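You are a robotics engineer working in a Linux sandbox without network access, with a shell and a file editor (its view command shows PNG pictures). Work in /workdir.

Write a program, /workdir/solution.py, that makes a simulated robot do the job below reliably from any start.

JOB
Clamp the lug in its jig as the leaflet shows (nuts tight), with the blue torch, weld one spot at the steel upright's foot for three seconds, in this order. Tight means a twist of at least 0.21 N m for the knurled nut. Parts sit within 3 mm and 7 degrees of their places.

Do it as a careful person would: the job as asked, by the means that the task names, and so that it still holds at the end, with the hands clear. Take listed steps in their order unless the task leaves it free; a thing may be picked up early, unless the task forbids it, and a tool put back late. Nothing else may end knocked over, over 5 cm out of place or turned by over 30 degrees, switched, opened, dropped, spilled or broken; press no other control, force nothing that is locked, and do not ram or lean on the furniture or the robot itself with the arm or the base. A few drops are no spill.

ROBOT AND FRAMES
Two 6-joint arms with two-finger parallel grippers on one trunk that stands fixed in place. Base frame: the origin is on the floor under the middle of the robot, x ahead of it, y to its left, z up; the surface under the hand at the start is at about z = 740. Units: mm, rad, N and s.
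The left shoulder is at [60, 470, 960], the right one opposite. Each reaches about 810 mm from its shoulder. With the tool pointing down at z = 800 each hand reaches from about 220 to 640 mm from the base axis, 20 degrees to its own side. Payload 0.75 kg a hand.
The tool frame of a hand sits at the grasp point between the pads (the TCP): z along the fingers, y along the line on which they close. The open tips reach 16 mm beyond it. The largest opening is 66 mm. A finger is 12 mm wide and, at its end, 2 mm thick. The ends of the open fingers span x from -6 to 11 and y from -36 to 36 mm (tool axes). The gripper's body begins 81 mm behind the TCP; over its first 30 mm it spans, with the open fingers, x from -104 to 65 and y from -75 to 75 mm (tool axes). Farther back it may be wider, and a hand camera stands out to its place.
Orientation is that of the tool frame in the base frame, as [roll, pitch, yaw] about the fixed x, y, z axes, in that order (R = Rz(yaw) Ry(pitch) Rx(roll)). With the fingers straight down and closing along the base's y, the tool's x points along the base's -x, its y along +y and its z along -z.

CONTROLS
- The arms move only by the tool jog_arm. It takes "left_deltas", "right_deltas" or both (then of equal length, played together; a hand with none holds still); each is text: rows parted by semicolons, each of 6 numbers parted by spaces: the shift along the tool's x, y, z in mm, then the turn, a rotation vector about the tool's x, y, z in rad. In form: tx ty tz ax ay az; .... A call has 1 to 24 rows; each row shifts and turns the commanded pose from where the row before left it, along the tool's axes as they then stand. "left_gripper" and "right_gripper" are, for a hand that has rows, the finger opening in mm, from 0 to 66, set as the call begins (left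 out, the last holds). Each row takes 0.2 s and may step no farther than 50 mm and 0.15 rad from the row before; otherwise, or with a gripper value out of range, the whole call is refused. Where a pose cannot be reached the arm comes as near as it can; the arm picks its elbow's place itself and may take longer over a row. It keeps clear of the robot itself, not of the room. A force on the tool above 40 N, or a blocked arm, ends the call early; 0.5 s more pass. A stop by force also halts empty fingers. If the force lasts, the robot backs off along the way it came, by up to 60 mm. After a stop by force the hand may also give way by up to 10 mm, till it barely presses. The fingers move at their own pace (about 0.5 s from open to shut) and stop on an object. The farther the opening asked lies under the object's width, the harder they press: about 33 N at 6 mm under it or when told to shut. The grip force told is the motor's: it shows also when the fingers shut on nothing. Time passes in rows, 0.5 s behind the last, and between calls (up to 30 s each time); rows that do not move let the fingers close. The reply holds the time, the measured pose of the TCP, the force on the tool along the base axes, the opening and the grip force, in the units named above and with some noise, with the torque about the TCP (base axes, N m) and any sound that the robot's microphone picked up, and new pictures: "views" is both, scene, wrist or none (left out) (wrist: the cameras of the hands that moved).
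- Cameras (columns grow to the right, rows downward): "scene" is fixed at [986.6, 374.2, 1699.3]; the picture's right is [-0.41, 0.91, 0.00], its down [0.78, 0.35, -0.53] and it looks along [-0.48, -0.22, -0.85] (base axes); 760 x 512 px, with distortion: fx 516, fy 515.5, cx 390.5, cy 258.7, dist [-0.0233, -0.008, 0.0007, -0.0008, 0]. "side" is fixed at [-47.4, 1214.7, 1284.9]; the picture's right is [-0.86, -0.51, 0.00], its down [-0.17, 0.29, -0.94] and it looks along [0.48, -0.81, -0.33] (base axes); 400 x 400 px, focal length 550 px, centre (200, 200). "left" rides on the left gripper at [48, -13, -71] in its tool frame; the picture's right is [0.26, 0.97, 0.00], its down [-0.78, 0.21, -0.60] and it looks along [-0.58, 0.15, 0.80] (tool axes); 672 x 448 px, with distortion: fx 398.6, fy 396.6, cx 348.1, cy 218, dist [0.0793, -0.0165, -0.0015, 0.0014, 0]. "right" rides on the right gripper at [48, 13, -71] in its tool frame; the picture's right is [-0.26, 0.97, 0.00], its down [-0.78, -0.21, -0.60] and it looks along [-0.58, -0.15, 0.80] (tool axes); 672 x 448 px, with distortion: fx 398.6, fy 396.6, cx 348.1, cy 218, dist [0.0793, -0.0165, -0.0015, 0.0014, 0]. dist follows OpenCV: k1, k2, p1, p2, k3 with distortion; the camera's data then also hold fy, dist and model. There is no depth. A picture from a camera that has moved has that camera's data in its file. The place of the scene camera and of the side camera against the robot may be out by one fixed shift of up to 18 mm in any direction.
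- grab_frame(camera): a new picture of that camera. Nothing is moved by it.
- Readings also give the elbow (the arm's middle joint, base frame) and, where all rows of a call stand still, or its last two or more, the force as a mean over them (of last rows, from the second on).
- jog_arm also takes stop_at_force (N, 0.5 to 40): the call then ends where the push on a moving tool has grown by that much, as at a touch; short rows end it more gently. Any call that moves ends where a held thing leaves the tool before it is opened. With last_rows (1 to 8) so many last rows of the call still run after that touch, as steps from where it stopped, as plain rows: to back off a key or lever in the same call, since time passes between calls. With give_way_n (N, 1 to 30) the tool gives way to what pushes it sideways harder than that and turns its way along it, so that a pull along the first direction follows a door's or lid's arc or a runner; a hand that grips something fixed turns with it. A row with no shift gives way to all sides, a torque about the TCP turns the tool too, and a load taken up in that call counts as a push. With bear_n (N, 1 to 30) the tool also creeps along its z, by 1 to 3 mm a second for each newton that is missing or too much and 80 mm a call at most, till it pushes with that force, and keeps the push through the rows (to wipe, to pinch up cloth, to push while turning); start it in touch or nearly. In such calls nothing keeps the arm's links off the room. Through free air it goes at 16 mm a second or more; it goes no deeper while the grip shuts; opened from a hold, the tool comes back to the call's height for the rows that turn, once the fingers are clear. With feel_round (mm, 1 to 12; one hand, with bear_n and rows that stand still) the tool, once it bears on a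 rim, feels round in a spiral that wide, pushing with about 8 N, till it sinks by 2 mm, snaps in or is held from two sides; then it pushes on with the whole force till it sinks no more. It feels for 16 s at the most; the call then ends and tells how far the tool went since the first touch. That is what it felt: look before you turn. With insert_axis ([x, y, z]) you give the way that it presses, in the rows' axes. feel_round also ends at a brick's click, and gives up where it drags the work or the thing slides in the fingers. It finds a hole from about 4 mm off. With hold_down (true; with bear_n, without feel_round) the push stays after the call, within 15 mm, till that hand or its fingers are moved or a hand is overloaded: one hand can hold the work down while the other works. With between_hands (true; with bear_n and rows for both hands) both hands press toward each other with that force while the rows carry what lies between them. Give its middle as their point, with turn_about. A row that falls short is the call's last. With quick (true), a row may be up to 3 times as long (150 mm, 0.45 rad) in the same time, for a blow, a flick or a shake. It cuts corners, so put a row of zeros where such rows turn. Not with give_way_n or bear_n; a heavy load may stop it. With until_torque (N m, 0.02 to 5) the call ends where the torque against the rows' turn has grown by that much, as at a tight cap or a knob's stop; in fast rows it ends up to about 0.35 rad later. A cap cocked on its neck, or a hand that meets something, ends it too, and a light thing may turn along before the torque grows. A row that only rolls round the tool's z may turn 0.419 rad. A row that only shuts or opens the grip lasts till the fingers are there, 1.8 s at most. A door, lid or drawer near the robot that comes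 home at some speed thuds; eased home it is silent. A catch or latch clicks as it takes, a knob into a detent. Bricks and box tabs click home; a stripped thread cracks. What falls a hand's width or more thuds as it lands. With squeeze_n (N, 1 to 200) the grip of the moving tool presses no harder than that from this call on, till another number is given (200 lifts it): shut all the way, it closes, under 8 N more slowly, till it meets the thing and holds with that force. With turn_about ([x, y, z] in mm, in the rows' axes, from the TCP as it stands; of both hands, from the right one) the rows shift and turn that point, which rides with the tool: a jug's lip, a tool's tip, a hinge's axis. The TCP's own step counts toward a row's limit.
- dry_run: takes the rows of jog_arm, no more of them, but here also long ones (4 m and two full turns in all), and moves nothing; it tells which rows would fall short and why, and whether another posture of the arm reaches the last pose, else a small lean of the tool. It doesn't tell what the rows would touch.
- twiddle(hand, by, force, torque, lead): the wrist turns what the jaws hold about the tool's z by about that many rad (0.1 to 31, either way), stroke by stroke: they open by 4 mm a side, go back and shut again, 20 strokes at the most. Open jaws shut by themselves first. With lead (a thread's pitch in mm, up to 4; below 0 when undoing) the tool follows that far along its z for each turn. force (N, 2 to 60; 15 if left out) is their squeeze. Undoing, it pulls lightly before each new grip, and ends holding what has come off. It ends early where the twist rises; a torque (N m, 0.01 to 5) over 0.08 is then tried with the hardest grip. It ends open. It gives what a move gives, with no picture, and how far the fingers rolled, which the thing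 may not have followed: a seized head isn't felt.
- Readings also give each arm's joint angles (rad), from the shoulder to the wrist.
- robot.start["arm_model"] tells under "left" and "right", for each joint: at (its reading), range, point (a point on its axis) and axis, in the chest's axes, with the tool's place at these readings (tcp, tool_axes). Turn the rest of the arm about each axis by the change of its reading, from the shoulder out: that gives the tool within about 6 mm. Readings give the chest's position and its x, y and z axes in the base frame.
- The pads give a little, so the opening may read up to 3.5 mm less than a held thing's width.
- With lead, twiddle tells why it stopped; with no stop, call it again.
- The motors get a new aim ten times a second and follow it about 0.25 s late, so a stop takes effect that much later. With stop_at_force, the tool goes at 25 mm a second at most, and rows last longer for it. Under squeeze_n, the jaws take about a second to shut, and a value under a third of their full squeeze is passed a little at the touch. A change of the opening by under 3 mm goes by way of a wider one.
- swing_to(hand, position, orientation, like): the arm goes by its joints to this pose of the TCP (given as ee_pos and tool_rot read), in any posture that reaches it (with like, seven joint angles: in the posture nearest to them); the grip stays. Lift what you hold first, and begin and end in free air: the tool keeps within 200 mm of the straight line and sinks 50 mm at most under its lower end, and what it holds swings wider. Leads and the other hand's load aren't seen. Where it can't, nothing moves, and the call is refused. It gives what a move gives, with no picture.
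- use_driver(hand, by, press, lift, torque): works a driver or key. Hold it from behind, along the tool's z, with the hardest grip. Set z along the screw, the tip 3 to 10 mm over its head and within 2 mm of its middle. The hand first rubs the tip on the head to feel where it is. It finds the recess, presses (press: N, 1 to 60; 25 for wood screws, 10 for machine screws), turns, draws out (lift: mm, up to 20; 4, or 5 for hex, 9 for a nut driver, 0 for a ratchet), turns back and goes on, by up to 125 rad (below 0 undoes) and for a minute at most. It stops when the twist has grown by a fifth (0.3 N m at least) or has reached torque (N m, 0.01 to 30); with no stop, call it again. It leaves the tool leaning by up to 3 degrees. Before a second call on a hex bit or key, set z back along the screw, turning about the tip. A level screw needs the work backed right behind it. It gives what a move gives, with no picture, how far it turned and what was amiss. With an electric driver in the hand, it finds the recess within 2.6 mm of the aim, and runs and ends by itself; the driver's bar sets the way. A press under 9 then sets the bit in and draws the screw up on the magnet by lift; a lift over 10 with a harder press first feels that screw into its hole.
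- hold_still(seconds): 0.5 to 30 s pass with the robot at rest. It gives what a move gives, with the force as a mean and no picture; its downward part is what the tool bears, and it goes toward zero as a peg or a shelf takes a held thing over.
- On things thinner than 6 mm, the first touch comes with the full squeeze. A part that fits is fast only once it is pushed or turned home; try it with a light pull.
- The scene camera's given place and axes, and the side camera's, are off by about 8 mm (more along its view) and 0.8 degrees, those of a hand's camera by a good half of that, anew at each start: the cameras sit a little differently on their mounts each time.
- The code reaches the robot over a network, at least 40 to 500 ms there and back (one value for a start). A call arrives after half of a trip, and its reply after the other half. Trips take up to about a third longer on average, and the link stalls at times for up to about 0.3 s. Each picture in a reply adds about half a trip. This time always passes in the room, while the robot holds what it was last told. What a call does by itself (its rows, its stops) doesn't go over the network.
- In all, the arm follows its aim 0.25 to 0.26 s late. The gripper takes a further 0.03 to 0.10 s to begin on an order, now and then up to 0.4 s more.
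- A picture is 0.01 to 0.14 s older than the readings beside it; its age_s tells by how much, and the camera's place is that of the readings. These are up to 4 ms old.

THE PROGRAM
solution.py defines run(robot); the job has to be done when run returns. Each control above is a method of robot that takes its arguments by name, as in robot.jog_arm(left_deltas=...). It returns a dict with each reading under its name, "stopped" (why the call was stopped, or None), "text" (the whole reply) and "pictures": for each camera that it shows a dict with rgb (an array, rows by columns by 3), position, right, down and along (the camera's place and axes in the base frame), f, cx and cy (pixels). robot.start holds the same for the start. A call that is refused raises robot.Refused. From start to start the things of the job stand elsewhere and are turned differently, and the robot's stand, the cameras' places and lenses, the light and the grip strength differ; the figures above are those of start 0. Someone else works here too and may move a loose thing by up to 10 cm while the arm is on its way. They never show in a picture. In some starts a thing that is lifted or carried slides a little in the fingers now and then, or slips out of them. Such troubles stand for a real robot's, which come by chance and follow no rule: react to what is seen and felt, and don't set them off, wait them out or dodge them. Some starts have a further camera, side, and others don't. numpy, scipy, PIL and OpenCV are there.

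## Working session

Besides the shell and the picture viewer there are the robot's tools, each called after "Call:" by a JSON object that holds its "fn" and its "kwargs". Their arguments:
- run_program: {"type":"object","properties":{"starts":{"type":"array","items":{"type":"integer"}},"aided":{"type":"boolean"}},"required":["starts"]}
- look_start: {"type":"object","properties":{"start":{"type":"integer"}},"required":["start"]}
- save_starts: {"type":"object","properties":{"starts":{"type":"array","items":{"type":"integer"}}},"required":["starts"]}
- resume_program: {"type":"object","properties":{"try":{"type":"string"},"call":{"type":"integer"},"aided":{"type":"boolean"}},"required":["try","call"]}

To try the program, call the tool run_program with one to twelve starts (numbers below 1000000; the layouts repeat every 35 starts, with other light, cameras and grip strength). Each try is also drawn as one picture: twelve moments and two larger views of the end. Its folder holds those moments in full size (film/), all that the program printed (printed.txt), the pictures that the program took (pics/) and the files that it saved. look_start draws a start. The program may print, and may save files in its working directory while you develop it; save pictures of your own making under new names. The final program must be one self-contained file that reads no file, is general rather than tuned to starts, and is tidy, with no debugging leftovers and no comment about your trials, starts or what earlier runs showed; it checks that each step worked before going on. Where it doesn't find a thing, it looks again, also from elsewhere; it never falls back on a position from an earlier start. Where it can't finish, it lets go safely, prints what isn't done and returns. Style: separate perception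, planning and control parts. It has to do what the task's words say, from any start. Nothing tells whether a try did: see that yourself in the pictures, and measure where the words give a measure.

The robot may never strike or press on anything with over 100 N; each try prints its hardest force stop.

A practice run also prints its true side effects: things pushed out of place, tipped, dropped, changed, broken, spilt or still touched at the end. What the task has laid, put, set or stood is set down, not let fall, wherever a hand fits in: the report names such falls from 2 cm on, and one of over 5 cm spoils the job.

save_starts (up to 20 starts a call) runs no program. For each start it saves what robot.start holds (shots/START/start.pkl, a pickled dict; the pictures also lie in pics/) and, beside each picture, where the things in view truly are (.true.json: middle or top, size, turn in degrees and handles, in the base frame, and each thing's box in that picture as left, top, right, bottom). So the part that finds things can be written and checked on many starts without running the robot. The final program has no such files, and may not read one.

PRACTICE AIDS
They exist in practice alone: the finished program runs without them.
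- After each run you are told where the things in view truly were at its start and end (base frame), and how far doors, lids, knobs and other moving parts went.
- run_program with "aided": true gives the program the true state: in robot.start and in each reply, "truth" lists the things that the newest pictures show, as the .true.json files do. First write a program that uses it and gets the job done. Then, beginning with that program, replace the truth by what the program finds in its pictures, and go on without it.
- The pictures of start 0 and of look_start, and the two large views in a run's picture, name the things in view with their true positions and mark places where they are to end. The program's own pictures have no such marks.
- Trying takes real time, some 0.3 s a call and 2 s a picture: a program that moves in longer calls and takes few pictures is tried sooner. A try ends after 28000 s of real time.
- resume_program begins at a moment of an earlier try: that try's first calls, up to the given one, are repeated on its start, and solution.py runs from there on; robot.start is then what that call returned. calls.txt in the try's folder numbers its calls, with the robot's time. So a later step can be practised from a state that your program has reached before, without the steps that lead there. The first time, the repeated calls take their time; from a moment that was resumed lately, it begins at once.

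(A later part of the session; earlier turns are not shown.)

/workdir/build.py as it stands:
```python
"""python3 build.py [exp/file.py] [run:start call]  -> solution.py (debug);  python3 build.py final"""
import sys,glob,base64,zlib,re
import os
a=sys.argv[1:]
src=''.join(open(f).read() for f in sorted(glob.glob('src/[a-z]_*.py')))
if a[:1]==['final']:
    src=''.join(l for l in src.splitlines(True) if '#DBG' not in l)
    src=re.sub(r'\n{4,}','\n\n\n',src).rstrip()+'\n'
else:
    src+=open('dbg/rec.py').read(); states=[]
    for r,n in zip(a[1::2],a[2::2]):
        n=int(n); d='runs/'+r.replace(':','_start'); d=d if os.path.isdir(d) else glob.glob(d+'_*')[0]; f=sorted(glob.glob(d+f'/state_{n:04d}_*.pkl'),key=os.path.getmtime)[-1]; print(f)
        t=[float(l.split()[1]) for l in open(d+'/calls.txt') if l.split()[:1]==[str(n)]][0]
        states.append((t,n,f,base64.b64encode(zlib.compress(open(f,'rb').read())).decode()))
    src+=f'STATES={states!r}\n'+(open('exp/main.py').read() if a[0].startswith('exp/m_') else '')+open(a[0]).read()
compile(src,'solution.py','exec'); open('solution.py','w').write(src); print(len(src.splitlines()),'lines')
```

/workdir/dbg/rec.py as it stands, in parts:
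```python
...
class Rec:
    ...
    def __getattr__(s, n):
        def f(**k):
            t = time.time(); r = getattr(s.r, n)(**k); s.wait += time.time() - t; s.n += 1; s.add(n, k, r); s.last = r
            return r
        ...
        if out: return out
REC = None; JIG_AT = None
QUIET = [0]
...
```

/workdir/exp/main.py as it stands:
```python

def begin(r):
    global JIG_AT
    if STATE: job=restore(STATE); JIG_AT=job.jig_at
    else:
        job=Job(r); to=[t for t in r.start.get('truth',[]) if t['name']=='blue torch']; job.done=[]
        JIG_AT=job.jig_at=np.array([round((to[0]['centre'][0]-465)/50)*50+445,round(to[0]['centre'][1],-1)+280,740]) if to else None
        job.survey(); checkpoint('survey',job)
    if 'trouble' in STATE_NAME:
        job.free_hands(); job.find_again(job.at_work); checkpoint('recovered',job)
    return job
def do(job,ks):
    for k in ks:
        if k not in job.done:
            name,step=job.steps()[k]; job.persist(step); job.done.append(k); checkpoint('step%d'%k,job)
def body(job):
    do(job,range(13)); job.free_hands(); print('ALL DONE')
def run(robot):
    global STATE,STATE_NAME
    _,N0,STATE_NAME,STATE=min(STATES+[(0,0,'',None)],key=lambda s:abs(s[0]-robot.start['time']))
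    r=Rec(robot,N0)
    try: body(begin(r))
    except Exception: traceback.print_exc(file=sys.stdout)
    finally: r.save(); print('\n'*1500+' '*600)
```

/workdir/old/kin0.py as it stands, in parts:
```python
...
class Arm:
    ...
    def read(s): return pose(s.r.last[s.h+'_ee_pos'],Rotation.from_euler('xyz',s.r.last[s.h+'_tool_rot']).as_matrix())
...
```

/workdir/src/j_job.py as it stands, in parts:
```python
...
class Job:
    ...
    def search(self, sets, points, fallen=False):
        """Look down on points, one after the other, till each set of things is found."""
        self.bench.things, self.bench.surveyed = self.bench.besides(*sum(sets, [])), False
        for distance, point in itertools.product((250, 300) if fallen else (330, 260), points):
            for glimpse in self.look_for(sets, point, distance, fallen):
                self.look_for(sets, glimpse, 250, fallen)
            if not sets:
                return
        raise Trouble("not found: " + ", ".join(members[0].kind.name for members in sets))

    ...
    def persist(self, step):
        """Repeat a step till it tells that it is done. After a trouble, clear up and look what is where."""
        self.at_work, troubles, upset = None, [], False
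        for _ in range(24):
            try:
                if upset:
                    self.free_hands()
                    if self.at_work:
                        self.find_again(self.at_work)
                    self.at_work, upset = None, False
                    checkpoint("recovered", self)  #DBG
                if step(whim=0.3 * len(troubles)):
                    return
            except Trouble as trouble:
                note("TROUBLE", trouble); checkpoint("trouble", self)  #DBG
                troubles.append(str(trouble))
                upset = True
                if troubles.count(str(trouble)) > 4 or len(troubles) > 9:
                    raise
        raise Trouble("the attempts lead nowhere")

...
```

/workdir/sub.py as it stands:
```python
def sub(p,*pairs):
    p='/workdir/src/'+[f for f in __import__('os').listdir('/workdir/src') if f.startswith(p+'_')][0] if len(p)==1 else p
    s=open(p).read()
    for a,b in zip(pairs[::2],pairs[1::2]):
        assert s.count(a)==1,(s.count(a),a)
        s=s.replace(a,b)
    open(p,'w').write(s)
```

```bash
cd /workdir; cat src/g_plan.py
```

```text
# ======================================================================================
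# Planning: hand poses and the room around them
# ======================================================================================

OPEN = 66.0
STANDOFF = 13.0  # from the nozzle to the corner
LEANS = np.array([0, 10, 20, 28, 35, 41, 45, 49, 55, 62, 70, 80, 90])
TABLE_EDGE = -185.0  # its x on the robot's side
STROKE_STEP = 6  # degrees between the poses of a hand that turns a nut
MOVE_COST = 1.5  # of taking a thing and setting it down, on top of the strain at both ends


class Trouble(Exception):
    """A step that did not work, or that can't be done."""


def hand_at(heading, lean, flipped):
    """The tool pose that pinches at the origin, its fingers leaning from straight down toward a heading.

    A flipped hand has its camera on the heading's side.
    """
    return rz(heading) @ ry(180 - lean) @ rz(180 * flipped) @ pose(-PAD)


# The tool's poses on the torch: of the hand that holds it, and of the one that squeezes its trigger from the side.
HOLDS = np.array([TORCH.pinches[0].frame @ hand_at(0, lean, flipped) for lean in (0, 15, 30) for flipped in (0, 1)])
SQUEEZES = np.array([shift(4, 0, 1) @ rx(cant) @ rz(heading) @ rx(90) @ hand_at(0, 90, flipped)
                     for heading in range(-130, -69, 15) for cant in (0, 6, 12) for flipped in (0, 1)])


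def backed(tools, mm):
    return tools @ shift(z=-mm)


def opening_for(pinch):
    return min(OPEN, pinch.width + pinch.spare)


@functools.cache
def grasps_of(kind):
    """The tool's poses on a thing, and the pinch of each."""
    grasps = [(pinch.frame @ hand_at(0, lean, flipped), pinch) for pinch in kind.pinches
              for lean in np.union1d(LEANS, -LEANS) if abs(lean) <= pinch.lean for flipped in (0, 1)]
    return [np.array(column) for column in zip(*grasps)]


def hand_points(gap):
    """Points on the outside of a hand, in the tool frame."""
    finger = [np.linspace(FINGER[a], FINGER[b], 5) for a, b in FINGER_LINES[1:2] + FINGER_LINES[3:5]]
    finger += [[(25, 8, -49), (25, 28, -49), (-30, 8, -63), (-30, 30, -63)]]
    half = np.vstack([np.vstack(finger) + [0, gap / 2, 0], HAND_BODY, [(x, 42 + gap / 2, -81) for x in (22, -6, -35)]])
    return np.vstack([half, half * [1, -1, 1]])


def clearance(tools, gap, things):
    """For each tool pose, the room between the hand and the table, the things or the work area's bounds.

    Parts of the hand far from the fingertips count as nearer than they are.
    """
    local = hand_points(gap)
    points = apply_each(tools, local)
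    x, y, z = np.moveaxis(points, -1, 0)
    tips = apply_each(tools, PAD[None])
    far_bound = np.maximum(140, tips[..., 0] + 60 - 0.5 * tips[..., 2].clip(50)) + 0.3 * z
    near_bound = WORK_AREA[0, 0] - (z - 120).clip(0, 100)
    room = np.min([z, room_at(points, things), y - WORK_AREA[0, 1], far_bound - x, x - near_bound], 0)
    return (room - 0.06 * np.linalg.norm((local - PAD)[:, ::2], axis=1)).min(-1)


def arm_balls(arm, postures, gap):
    """Balls (x, y, z, radius) that hold the hand and the forearm, for each posture."""
    finger = np.array([(3, 2, 10, 8), (2, 6, -10, 14), (0, 13, -35, 22), (0, 20, -62, 30)]) + [0, gap / 2, 0, 0]
    half = np.vstack([finger, (-5, 45, -100, 35)])
    local = np.vstack([half, half * [1, -1, 1, 1], (52, 0, -82, 30), (-82, 0, -112, 42)]
                      + [(0, 0, z, 45) for z in (-110, -155, -200)])
    tools, elbows = arm.calibration.limbs(postures)
    hand = apply_each(tools, local[:, :3])
    forearm = hand[..., -1:, :] + (elbows[..., None, :] - hand[..., -1:, :]) * np.linspace(0.2, 1, 5)[:, None]
    centres = np.concatenate([hand, forearm], -2)
    return np.concatenate([centres, np.r_[local[:, 3], [42] * 5][:, None] + 0 * centres[..., :1]], -1)


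def room_between(a, b):
    """The room between two sets of balls."""
    a, b = a[..., :, None, :], b[..., None, :, :]
    return (np.linalg.norm(a[..., :3] - b[..., :3], axis=-1) - a[..., 3] - b[..., 3]).min((-1, -2))


def within_reach(arm, tool):
    """The posture for a tool pose, drawn in toward the shoulder where the elbow would be nearly straight."""
    tools, elbow = arm.calibration.limbs(arm.calibration.rough_joints(tool)[0])
    inward = unit((elbow - backed(tools, arm.chain.links[2])[:3, 3]) * [1, 1, 0])
    postures = arm.calibration.rough_joints(np.array([pose(inward * mm) @ tool for mm in range(0, 200, 5)]))[0]
    return postures[np.argmax((postures[:, 2] > 0.42) & (postures[:, 1] < Chain.LEAN))].clip(Chain.LOW, Chain.HIGH)


def rest_posture(arm):
    """Drawn back before its own shoulder, out of the other arm's way."""
    return np.array([0.0, -0.12, 2.0, 0.0, 1.26, np.clip(arm.wanted[5], -2.6, 2.6)])


def eye_poses(arm, target, elevations, distances, things=(), floor=TALLEST):
    """Tool poses from which an arm's camera sees a point: the poses, their postures and the joints' margins."""
    tools = []
    for azimuth, elevation, distance, flipped in itertools.product(range(0, 360, 15), elevations, distances, (0, 1)):
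        tool = hand_at(azimuth + 180, 90 - elevation + (22 if flipped else -22), flipped)
        tool[:3, 3] = target + apply(rz(azimuth) @ ry(-elevation), (distance, 0, 0)) - tool[:3, :3] @ arm.mount[:3, 3]
        tools.append(tool)
    postures, margins = arm.calibration.rough_joints(tools := np.array(tools))
    good = (margins > 0.12) & (abs(postures[:, 3]) < 1.75) & (apply_each(tools, hand_points(OPEN))[..., 2].min(1) > floor)
    good[good] = clearance(tools[good], OPEN, things) > 20
    return tools[good], postures[good], margins[good]


# ======================================================================================
# Planning: the steps of the job
# ======================================================================================

@dataclass
class Move:
    """One arm takes a thing with a grasp (the tool's pose on it) and sets it down at a goal."""
    cost: float
    arm: object = None
    thing: Thing = None
    grasp: np.ndarray = None
    pinch: Pinch = None  # without one the thing is held askew, and may turn in the fingers
    goal: np.ndarray = None
    final: bool = False


def best(moves):
    return min(moves, key=lambda move: move.cost, default=Move(np.inf))


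def strain(arm, tools, rise):
    """How hard it is for an arm to work at each tool pose, to come down on it from `rise`, and to see what it does."""
    margin = arm.calibration.margin(tools)
    near = tools[margin > 0]
    margin[margin > 0] = arm.calibration.margin(near, backed(near, 35), shift(z=rise) @ near)
    level_gaze = 1 + tools[..., 2, :3] @ arm.mount[:3, 2]
    return np.where(margin > 0, 0.1 / (margin.clip(0, 0.3) + 0.02) + 0.25 * level_gaze + abs(tools[..., 2, 1]), np.inf)


def cheapest_way(strains, costs):
    """The way of a thing from place 0 to place 1, given the strain of each grasp (columns) at each place (rows).

    Gives its cost, its places and its first grasp.
    """
    left = np.where(np.arange(len(strains)) == 1, 0, np.inf)
    for _ in range(5):
        onward = strains + left[:, None]
        totals = strains + onward.min(0) + costs
        left = np.minimum(left, totals.min(1))
    way = [0]
    while way[-1] != 1 and left[0] < np.inf:
        way.append(onward[:, totals[way[-1]].argmin()].argmin())
    return left[0], way, totals[0].argmin()


def weld_places():
    """The torch's poses with its nozzle pointing into the corner, and how awkward each is.

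    The farther a torch is both swung and rolled, the more it tends to turn in the fingers.
    """
    yaws, pitches, rolls = np.mgrid[20:161:5, -5:31:5, -50:51:5].reshape(3, -1)
    places = rz(yaws) @ ry(pitches) @ rx(rolls) @ pose(-NOZZLE[:3, 3])
    aims = places[:, :3, :3] @ NOZZLE[:3, 2]
    places = pose(CORNER - STANDOFF * unit(aims + unit([0, 1, -1]))) @ places
    along, across = abs(aims[:, 0]), abs(bearing(aims.T[1:]) + 45)
    costs = 0.4 * along + 0.012 * across + abs((90 - yaws) * np.sin(np.radians(rolls))) / 25
    apt = (along < 0.5) & (across < 14)
    return places[apt], costs[apt]


class Planner:
    def __init__(self, bench, arms):
        self.bench, self.arms = bench, arms

    def route(self, arm, end):
        """The postures on an arm's way to another: up, over the things, and down."""
        ends = arm.calibration.limbs(np.array([arm.wanted, end]))[0]
        local = hand_points(OPEN)
        if arm.held:
            local = np.vstack([local, apply(arm.hold, arm.held.shape.corners)])
        lowest = apply_each(ends, local)[..., 2].min(1)
        for height in range(70, 260, 20):
            stops = [within_reach(arm, shift(z=height - low) @ tool) if low < height else q
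                     for low, tool, q in zip(lowest, ends, (arm.wanted, end))]
            points = apply_each(arm.calibration.limbs(np.linspace(*stops, 20))[0], local)
            if np.all(points[..., 2] > self.bench.skyline(points, arm.held) + 30):
                break
        return stops + [end]

    def overlook(self, arm, target, distance):
        """A posture from which the arm looks down on a point as steeply as it can, if there is one."""
        tools, postures, margins = eye_poses(arm, target, (88, 75, 62, 50), (distance,))
        steepness = (apply_each(tools, arm.mount[None, :3, 3])[:, 0, 2] - target[2]) / distance
        scores = steepness + 0.3 * margins.clip(0, 0.3) - 0.04 * np.abs(postures - arm.q).sum(1)
        return postures[scores.argmax()] if len(scores) else None

    def around(self, arm, thing):
        """Three postures from which the arm sees a thing from different sides, the steepest last."""
        distances = max(170, 1.8 * thing.shape.radius) + np.array([0, 40, 90])
        tools, postures, _ = eye_poses(arm, thing.middle, (80, 60, 42), distances, self.bench.things, 50)
        if not len(tools):
            return []
        cameras = apply_each(tools, arm.mount[None, :3, 3])[:, 0]
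        hidden = [any(t.hides(camera, thing.middle[None]) for t in self.bench.besides(thing)) for camera in cameras]
        ways, costs = unit(cameras - thing.middle), np.linalg.norm(cameras - thing.middle, axis=1) / 400 + hidden
        chosen = [np.argmin(costs - ways[:, 2])]
        for _ in range(2):
            chosen.append(np.argmin(costs + (ways @ ways[chosen].T).max(1)))
        return postures[chosen[::-1]]

    def side_view(self, arm, way, whim=0.0):
        """A posture from which the arm sees the upright, with its camera lying a given way from it."""
        tools, postures, _ = eye_poses(arm, CORNER + [0, 10, 15], (35, 45, 55), (190, 220), self.bench.things, 80)
        ways = unit(apply_each(tools, arm.mount[None, :3, 3])[:, 0] - CORNER)
        return postures[np.argmax(ways @ unit(way) + CHANCE.uniform(0, whim, len(ways)))]

    def lesson(self, arm):
        """The posture from which a sighting of the jig would teach the arm's calibration most."""
        sure = bool(arm.calibration.sightings)
        _, postures, margins = eye_poses(arm, (0, 0, JIG_TOP), (80, 68, 56, 45), (230, 260) if sure else (300,))
        postures = postures[margins > min(0.25, np.median(margins))]
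        doubts = np.array([arm.calibration.doubt(q) for q in postures]) @ [1, 3] * sure
        return postures[np.argmax(np.log(doubts + 1) - 0.12 * np.abs(postures - arm.q).sum(1))]

    def viewpoint(self, helper, worker, tools, target):
        """A posture from which the helper sees `target`, a thing, while the worker takes the poses `tools`.

        It should look from the worker's side, as the worker's own camera can't.
        """
        side = tools[0][:3, 0 if abs(tools[0][2, 1]) > 0.7 else 1]
        things = self.bench.besides(worker.held) + [target]
        points = apply(target.place, target.shape.edges[::1 + len(target.shape.edges) // 60, :3] * [1, 1, 0.6])
        middle = target.place[:3, 3]
        eyes, postures, margins = eye_poses(helper, middle, (25, 38, 52), (190, 240, 300), things, 0)
        busy = arm_balls(worker, worker.calibration.rough_joints(np.array(tools))[0], OPEN).reshape(-1, 4)
        cameras = apply_each(eyes, helper.mount[None, :3, 3])[:, 0]
        distances = np.linalg.norm(cameras - middle, axis=1)
        scores = (0.5 + np.abs(unit(cameras - middle) @ side)) * (190 / distances) * (0.7 + margins.clip(0, 0.3))
        options = []
        for k in np.argsort(-scores):
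            if len(options) < 25 and room_between(arm_balls(helper, postures[k], OPEN), busy) > 25:
                stops = [helper.wanted] + self.route(helper, postures[k])
                way = np.vstack([np.linspace(a, b, 6) for a, b in itertools.pairwise(stops)])
                if room_between(arm_balls(helper, way, OPEN), busy).min() > 20:
                    free = hand_blocks(cameras[k], points - cameras[k], tools[0], OPEN, HAND_HULLS) > 1
                    for thing in self.bench.besides(worker.held):
                        free &= ~thing.hides(cameras[k], points)
                    options.append((scores[k] * free.mean() ** 2, k))
        return postures[max(options)[1]] if options else None

    def _strains(self, kind, places, things=None, taking=False):
        """For each place, twin, arm and grasp, the strain; with `things`, also that of a tight fit between them."""
        grasps, pinches = grasps_of(kind)
        tools = (places[:, None] @ np.array(kind.twins))[:, :, None] @ grasps
        apt = (tools[..., 2, 2] < -0.4) & (abs(tools[..., 2, 1]) < (0.7 if taking else 0.1))
        apt |= (tools[..., 2, 2] < 0.05) & [pinch.level for pinch in pinches]
        strains = np.full(apt.shape + (2,), np.inf, np.float32)
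        strains[apt] = np.stack([strain(arm, tools[apt], kind.entry + 25) for arm in self.arms], -1)
        for pinch in kind.pinches if things else ():
            apt = np.isfinite(strains.min(-1)) & (pinches == pinch)
            path = [tools[apt], backed(tools[apt], 25), backed(tools[apt], 50), shift(z=25) @ tools[apt]]
            room = np.min([clearance(tools[apt], pinch.width, things), *clearance(np.array(path), opening_for(pinch), things)], 0)
            strains[apt] += np.where(room > -2 * taking, 0.15 * (2.5 - room).clip(0) - room.clip(None, 0), np.inf)[:, None]
        return np.concatenate([strains[..., 0], strains[..., 1]], -1)

    def _free_spots(self, thing, rests):
        """Poses in which a thing could rest on the table beside the jig."""
        cells = np.moveaxis(np.mgrid[-400:400:4, -400:400:4, 8:60:20], 0, -1)
        free = (room_at(cells, self.bench.besides(thing)) > 9).all(-1) & (cells[..., 0, 0] > TABLE_EDGE + 10)
        spots = pose(CHANCE.uniform((-140, -200, 0), (80, 300, 0), (20000, 3))) @ rz(CHANCE.uniform(0, 360, 20000))
        spots = spots @ CHANCE.choice(np.array([thing.shape.resting(rest) for rest in rests]), len(spots))
        for point in itertools.product(*np.linspace(thing.shape.corners.min(0), thing.shape.corners.max(0), 6).T):
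            spots = spots[free[tuple(np.round(apply_each(spots, np.array([point]))[:, 0, :2].T / 4 + 100).astype(int))]]
        return spots[:int(2000 * len(rests) / len(thing.kind.twins) ** 0.6)]

    def _first_move(self, thing, seat, spots, whim):
        """The first move of the cheapest way to the seat, which may lead over the spots."""
        kind, others = thing.kind, self.bench.besides(thing)
        (grasps, pinches), places = grasps_of(kind), np.array([thing.place, seat, *spots])
        checked = {0: self._strains(kind, places[:1], others, taking=True)[0],
                   1: self._strains(kind, seat @ rz([0, -40] if kind is NUT else [0]), others).max(0) * 2}
        strains = np.vstack([self._strains(kind, places[k:k + 50]).min(1) for k in range(0, len(places), 50)])
        costs = np.tile([pinch.cost for pinch in pinches], 2) + MOVE_COST + CHANCE.uniform(0, whim, 2 * len(grasps))
        while True:
            strains[list(checked)] = [row.min(0) for row in checked.values()]
            cost, way, choice = cheapest_way(strains, costs)
            if cost == np.inf or len(checked) > 300:
                return Move(np.inf)
            if set(way) <= set(checked):
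                break
            checked |= {k: self._strains(kind, places[k:k + 1], others)[0] for k in way if k not in checked}
        here, there = (kind.twins[checked[k][:, choice].argmin()] for k in way[:2])
        side, k = divmod(choice, len(grasps))
        return Move(cost, self.arms[side], thing, here @ grasps[k], pinches[k], places[way[1]] @ there @ inv(here),
                    way[1] == 1)

    def put_aside(self, arm, thing, grasp):
        """The move that sets a thing down nearby, the same way up, where it is easy to take again."""
        rests = [rest @ twin for rest in thing.kind.rests for twin in thing.kind.twins]
        spots = self._free_spots(thing, [max(rests, key=lambda rest: rest[2, :3] @ thing.place[2, :3])])[:600]
        costs = strain(arm, spots @ grasp, 40) + np.linalg.norm(spots[:, :3, 3] - thing.place[:3, 3], axis=1) / 500
        costs[clearance(shift(z=3) @ spots @ grasp, OPEN, self.bench.besides(thing)) < 0] = np.inf
        costs += [self._strains(thing.kind, spot @ rz([-30, 30])).min((1, 2)).mean().clip(0, 9) if cost < np.inf else 0
                  for spot, cost in zip(spots, costs)]
        return Move(costs.min(), arm, thing, grasp, None, spots[costs.argmin()])

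    def _tug(self, arm, thing, whim):
        """A move that brings a thing nearer which no hand can take squarely."""
        skews, leans, flips = np.array(list(itertools.product(range(-40, 41, 5), [*LEANS, *-LEANS], (0, 1)))).T
        grasps = np.array([pinch.frame @ hand_at(skews, leans, flips) for pinch in thing.kind.pinches if pinch.width < 35])
        costs = strain(arm, thing.place @ grasps, 40) + abs(skews) / 25 + CHANCE.uniform(0, whim, grasps.shape[:2])
        costs += np.linalg.norm(apply_each(grasps, PAD[None])[..., 0, :] - thing.shape.middle, axis=-1) / 15
        costs[clearance(thing.place @ grasps, OPEN, self.bench.besides(thing)) < 0] = np.inf
        move = self.put_aside(arm, thing, grasps.reshape(-1, 4, 4)[costs.argmin()])
        move.cost += costs.min()
        return move

    def next_move(self, things, seat, whim):
        """How to bring one of the things to the seat, or else to a spot from where that is easier.

        Up to `whim` is added at random to the cost of each grasp, so that one that failed isn't tried for ever.
        """
        kind = things[0].kind
        move = best(self._first_move(thing, seat, [], whim) for thing in things)
        for rests, bearable in ((kind.rests[:1], 6), (kind.rests, 16)):
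            if move.cost > bearable:
                move = best([move] + [self._first_move(t, seat, self._free_spots(t, rests), whim) for t in things])
        if move.cost == np.inf and kind is CLAMP:
            move = best(self._tug(arm, thing, whim) for thing in things for arm in self.arms)
        if move.cost == np.inf:
            raise Trouble(f"no hand can bring the {kind.name} to its seat")
        return move

    def strokes(self, nut):
        """The arm, and the hand's poses on the nut, for the longest clockwise stroke."""
        options, headings = [], np.arange(360, -360, -STROKE_STEP)
        for arm, lean, flipped in itertools.product(self.arms, LEANS[LEANS < 60], (0, 1)):
            grasps = shift(z=8) @ hand_at(headings, lean, flipped)
            tools = shift(*nut.place[:2, 3], PLATE_TOP + 12) @ grasps
            postures, margins = arm.calibration.rough_joints(tools)
            good = (margins > 0.07) & (np.abs(postures - np.roll(postures, 1, 0)).max(1) < 0.4)
            good &= clearance(tools, opening_for(NUT.pinches[0]), self.bench.besides(nut)) > 1.5
            for run in np.split(np.arange(len(headings)), np.flatnonzero(~good)):
                spare = max(0, len(run) - 26) // 2
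                options.append((min(len(run) - 2, 24) * (1 - lean / 110), arm, grasps[run[1 + spare:len(run) - spare]]))
        score, arm, grasps = max(options, key=lambda option: option[0])
        if score < 1:
            raise Trouble("no hand can turn the nut")
        return arm, grasps

    def _weld_at(self, place, torch, holder, holds):
        """The easiest way for the hands to work the torch at a place: its move, and the pose on its trigger."""
        other, (pinch,) = self.arms[holder is self.arms[0]], TORCH.pinches
        holding, squeezing = place @ holds, place @ SQUEEZES
        reach = np.minimum(holder.calibration.margin(holding, shift(0, -25, 25) @ holding)[:, None],
                           other.calibration.margin(squeezing, backed(squeezing, 70)))
        if not np.any(reach > 0.05):
            return Move(np.inf), None
        balls = [arm_balls(arm, arm.calibration.rough_joints(tools)[0], gap)
                 for arm, tools, gap in ((holder, holding, pinch.width), (other, squeezing, OPEN))]
        room = np.minimum(room_between(balls[0][:, None], balls[1][None]) / 14,
                          clearance(squeezing, OPEN, self.bench.besides(torch)) / 25)
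        ease = np.minimum(reach / 0.25, room).clip(None, 1)
        costs = np.where(ease > 0.2, 1 - ease + 0.1 * SQUEEZES[:, 0, 0] + abs(SQUEEZES[:, 1, 1]), np.inf)
        i, j = np.unravel_index(costs.argmin(), costs.shape)
        return Move(costs[i, j], holder, torch, holds[i], pinch, place), SQUEEZES[j]

    def weld(self, torch, whim=0.0):
        """The move that aims the torch at the corner, and the other hand's pose on the torch's trigger.

        A torch that is in a hand already keeps its grasp and, as far as it can, its attitude.
        """
        places, costs = weld_places()
        holders = {arm: inv(arm.hold)[None] for arm in self.arms if arm.held is torch}
        if holders:
            costs = 0.3 * costs + 2 * np.linalg.norm(mismatch(torch.place, places)[:, 3:], axis=1)
        else:
            holders = {arm: HOLDS[arm.calibration.margin(torch.place @ HOLDS) > 0.08] for arm in self.arms}
        costs = costs + CHANCE.uniform(0, whim, len(costs))
        chosen = Move(np.inf), None
        for k, holder in itertools.product(np.argsort(costs), holders):
            if costs[k] < chosen[0].cost and len(holders[holder]):
                move, squeeze = self._weld_at(places[k], torch, holder, holders[holder])
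                move.cost += costs[k]
                chosen = min(chosen, (move, squeeze), key=lambda option: option[0].cost)
        if chosen[0].cost == np.inf:
            raise Trouble("the hands can't work the torch at the corner")
        return chosen


def sweep(side):
    """Points that cover the work area, those on one side (the sign of y) first."""
    half = [(-20, 190), (-20, 430), (-130, 480), (-130, 300), (-130, 130), (120, 130), (120, 300), (120, 480)]
    return [(x, y * side) for x, y in half] + [(0, 0)] + [(x, -y * side) for x, y in half]


def sweep_from(point):
    """A point, others around it, and then the whole work area."""
    return [point[:2], *circle(*point[:2], 150, 4), *sorted(sweep(1), key=lambda xy: np.linalg.norm(xy - point[:2]))]
```

```bash
cd /workdir; cat > tmp/x.py <<'E'
from sub import sub
sub('g','''    """A step that did not work, or that can't be done."""
''','''    """A step that did not work, and how many attempts it is worth."""

    def __init__(self, what, attempts=5):
        super().__init__(what)
        self.attempts = attempts
''')
sub('j','''members[0].kind.name for members in sets))''','''members[0].kind.name for members in sets), attempts=2)''',
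'''troubles.count(str(trouble)) > 4 or''','''troubles.count(str(trouble)) >= trouble.attempts or''')
s=open('dbg/rec.py').read()
s=s.replace("""            t = time.time(); r = getattr""","""            if time.time() - s.t0 > LIMIT: raise RuntimeError('real time limit')
            t = time.time(); r = getattr""").replace("REC = None; JIG_AT","LIMIT = 5100; REC = None; JIG_AT")
open('dbg/rec.py','w').write(s)
E
python3 - < tmp/x.py; python3 build.py exp/main.py; cat dg; ls runs | tail -30
```

```text
2333 lines
#!/bin/bash
# dg RUN [pattern]
for d in runs/$1_start*; do echo "--- $d"; grep -E "${2:-TROUBLE|STOP|HEARD thud|Refused|Error}" $d/printed.txt | sed 's/  */ /g' | cut -c1-${W:-150}; done
030_start21
030_start3
030_start32
030_start4
031_start3
032_start3
033_start1051
033_start1054
033_start1055
033_start1056
033_start1058
033_start1059
033_start1062
033_start1063
033_start1067
033_start1071
033_start1074
033_start1079
034_start1085
034_start1086
034_start1087
034_start1088
034_start1092
034_start1094
034_start1095
034_start1096
034_start1100
034_start1102
034_start1105
034_start1111
```

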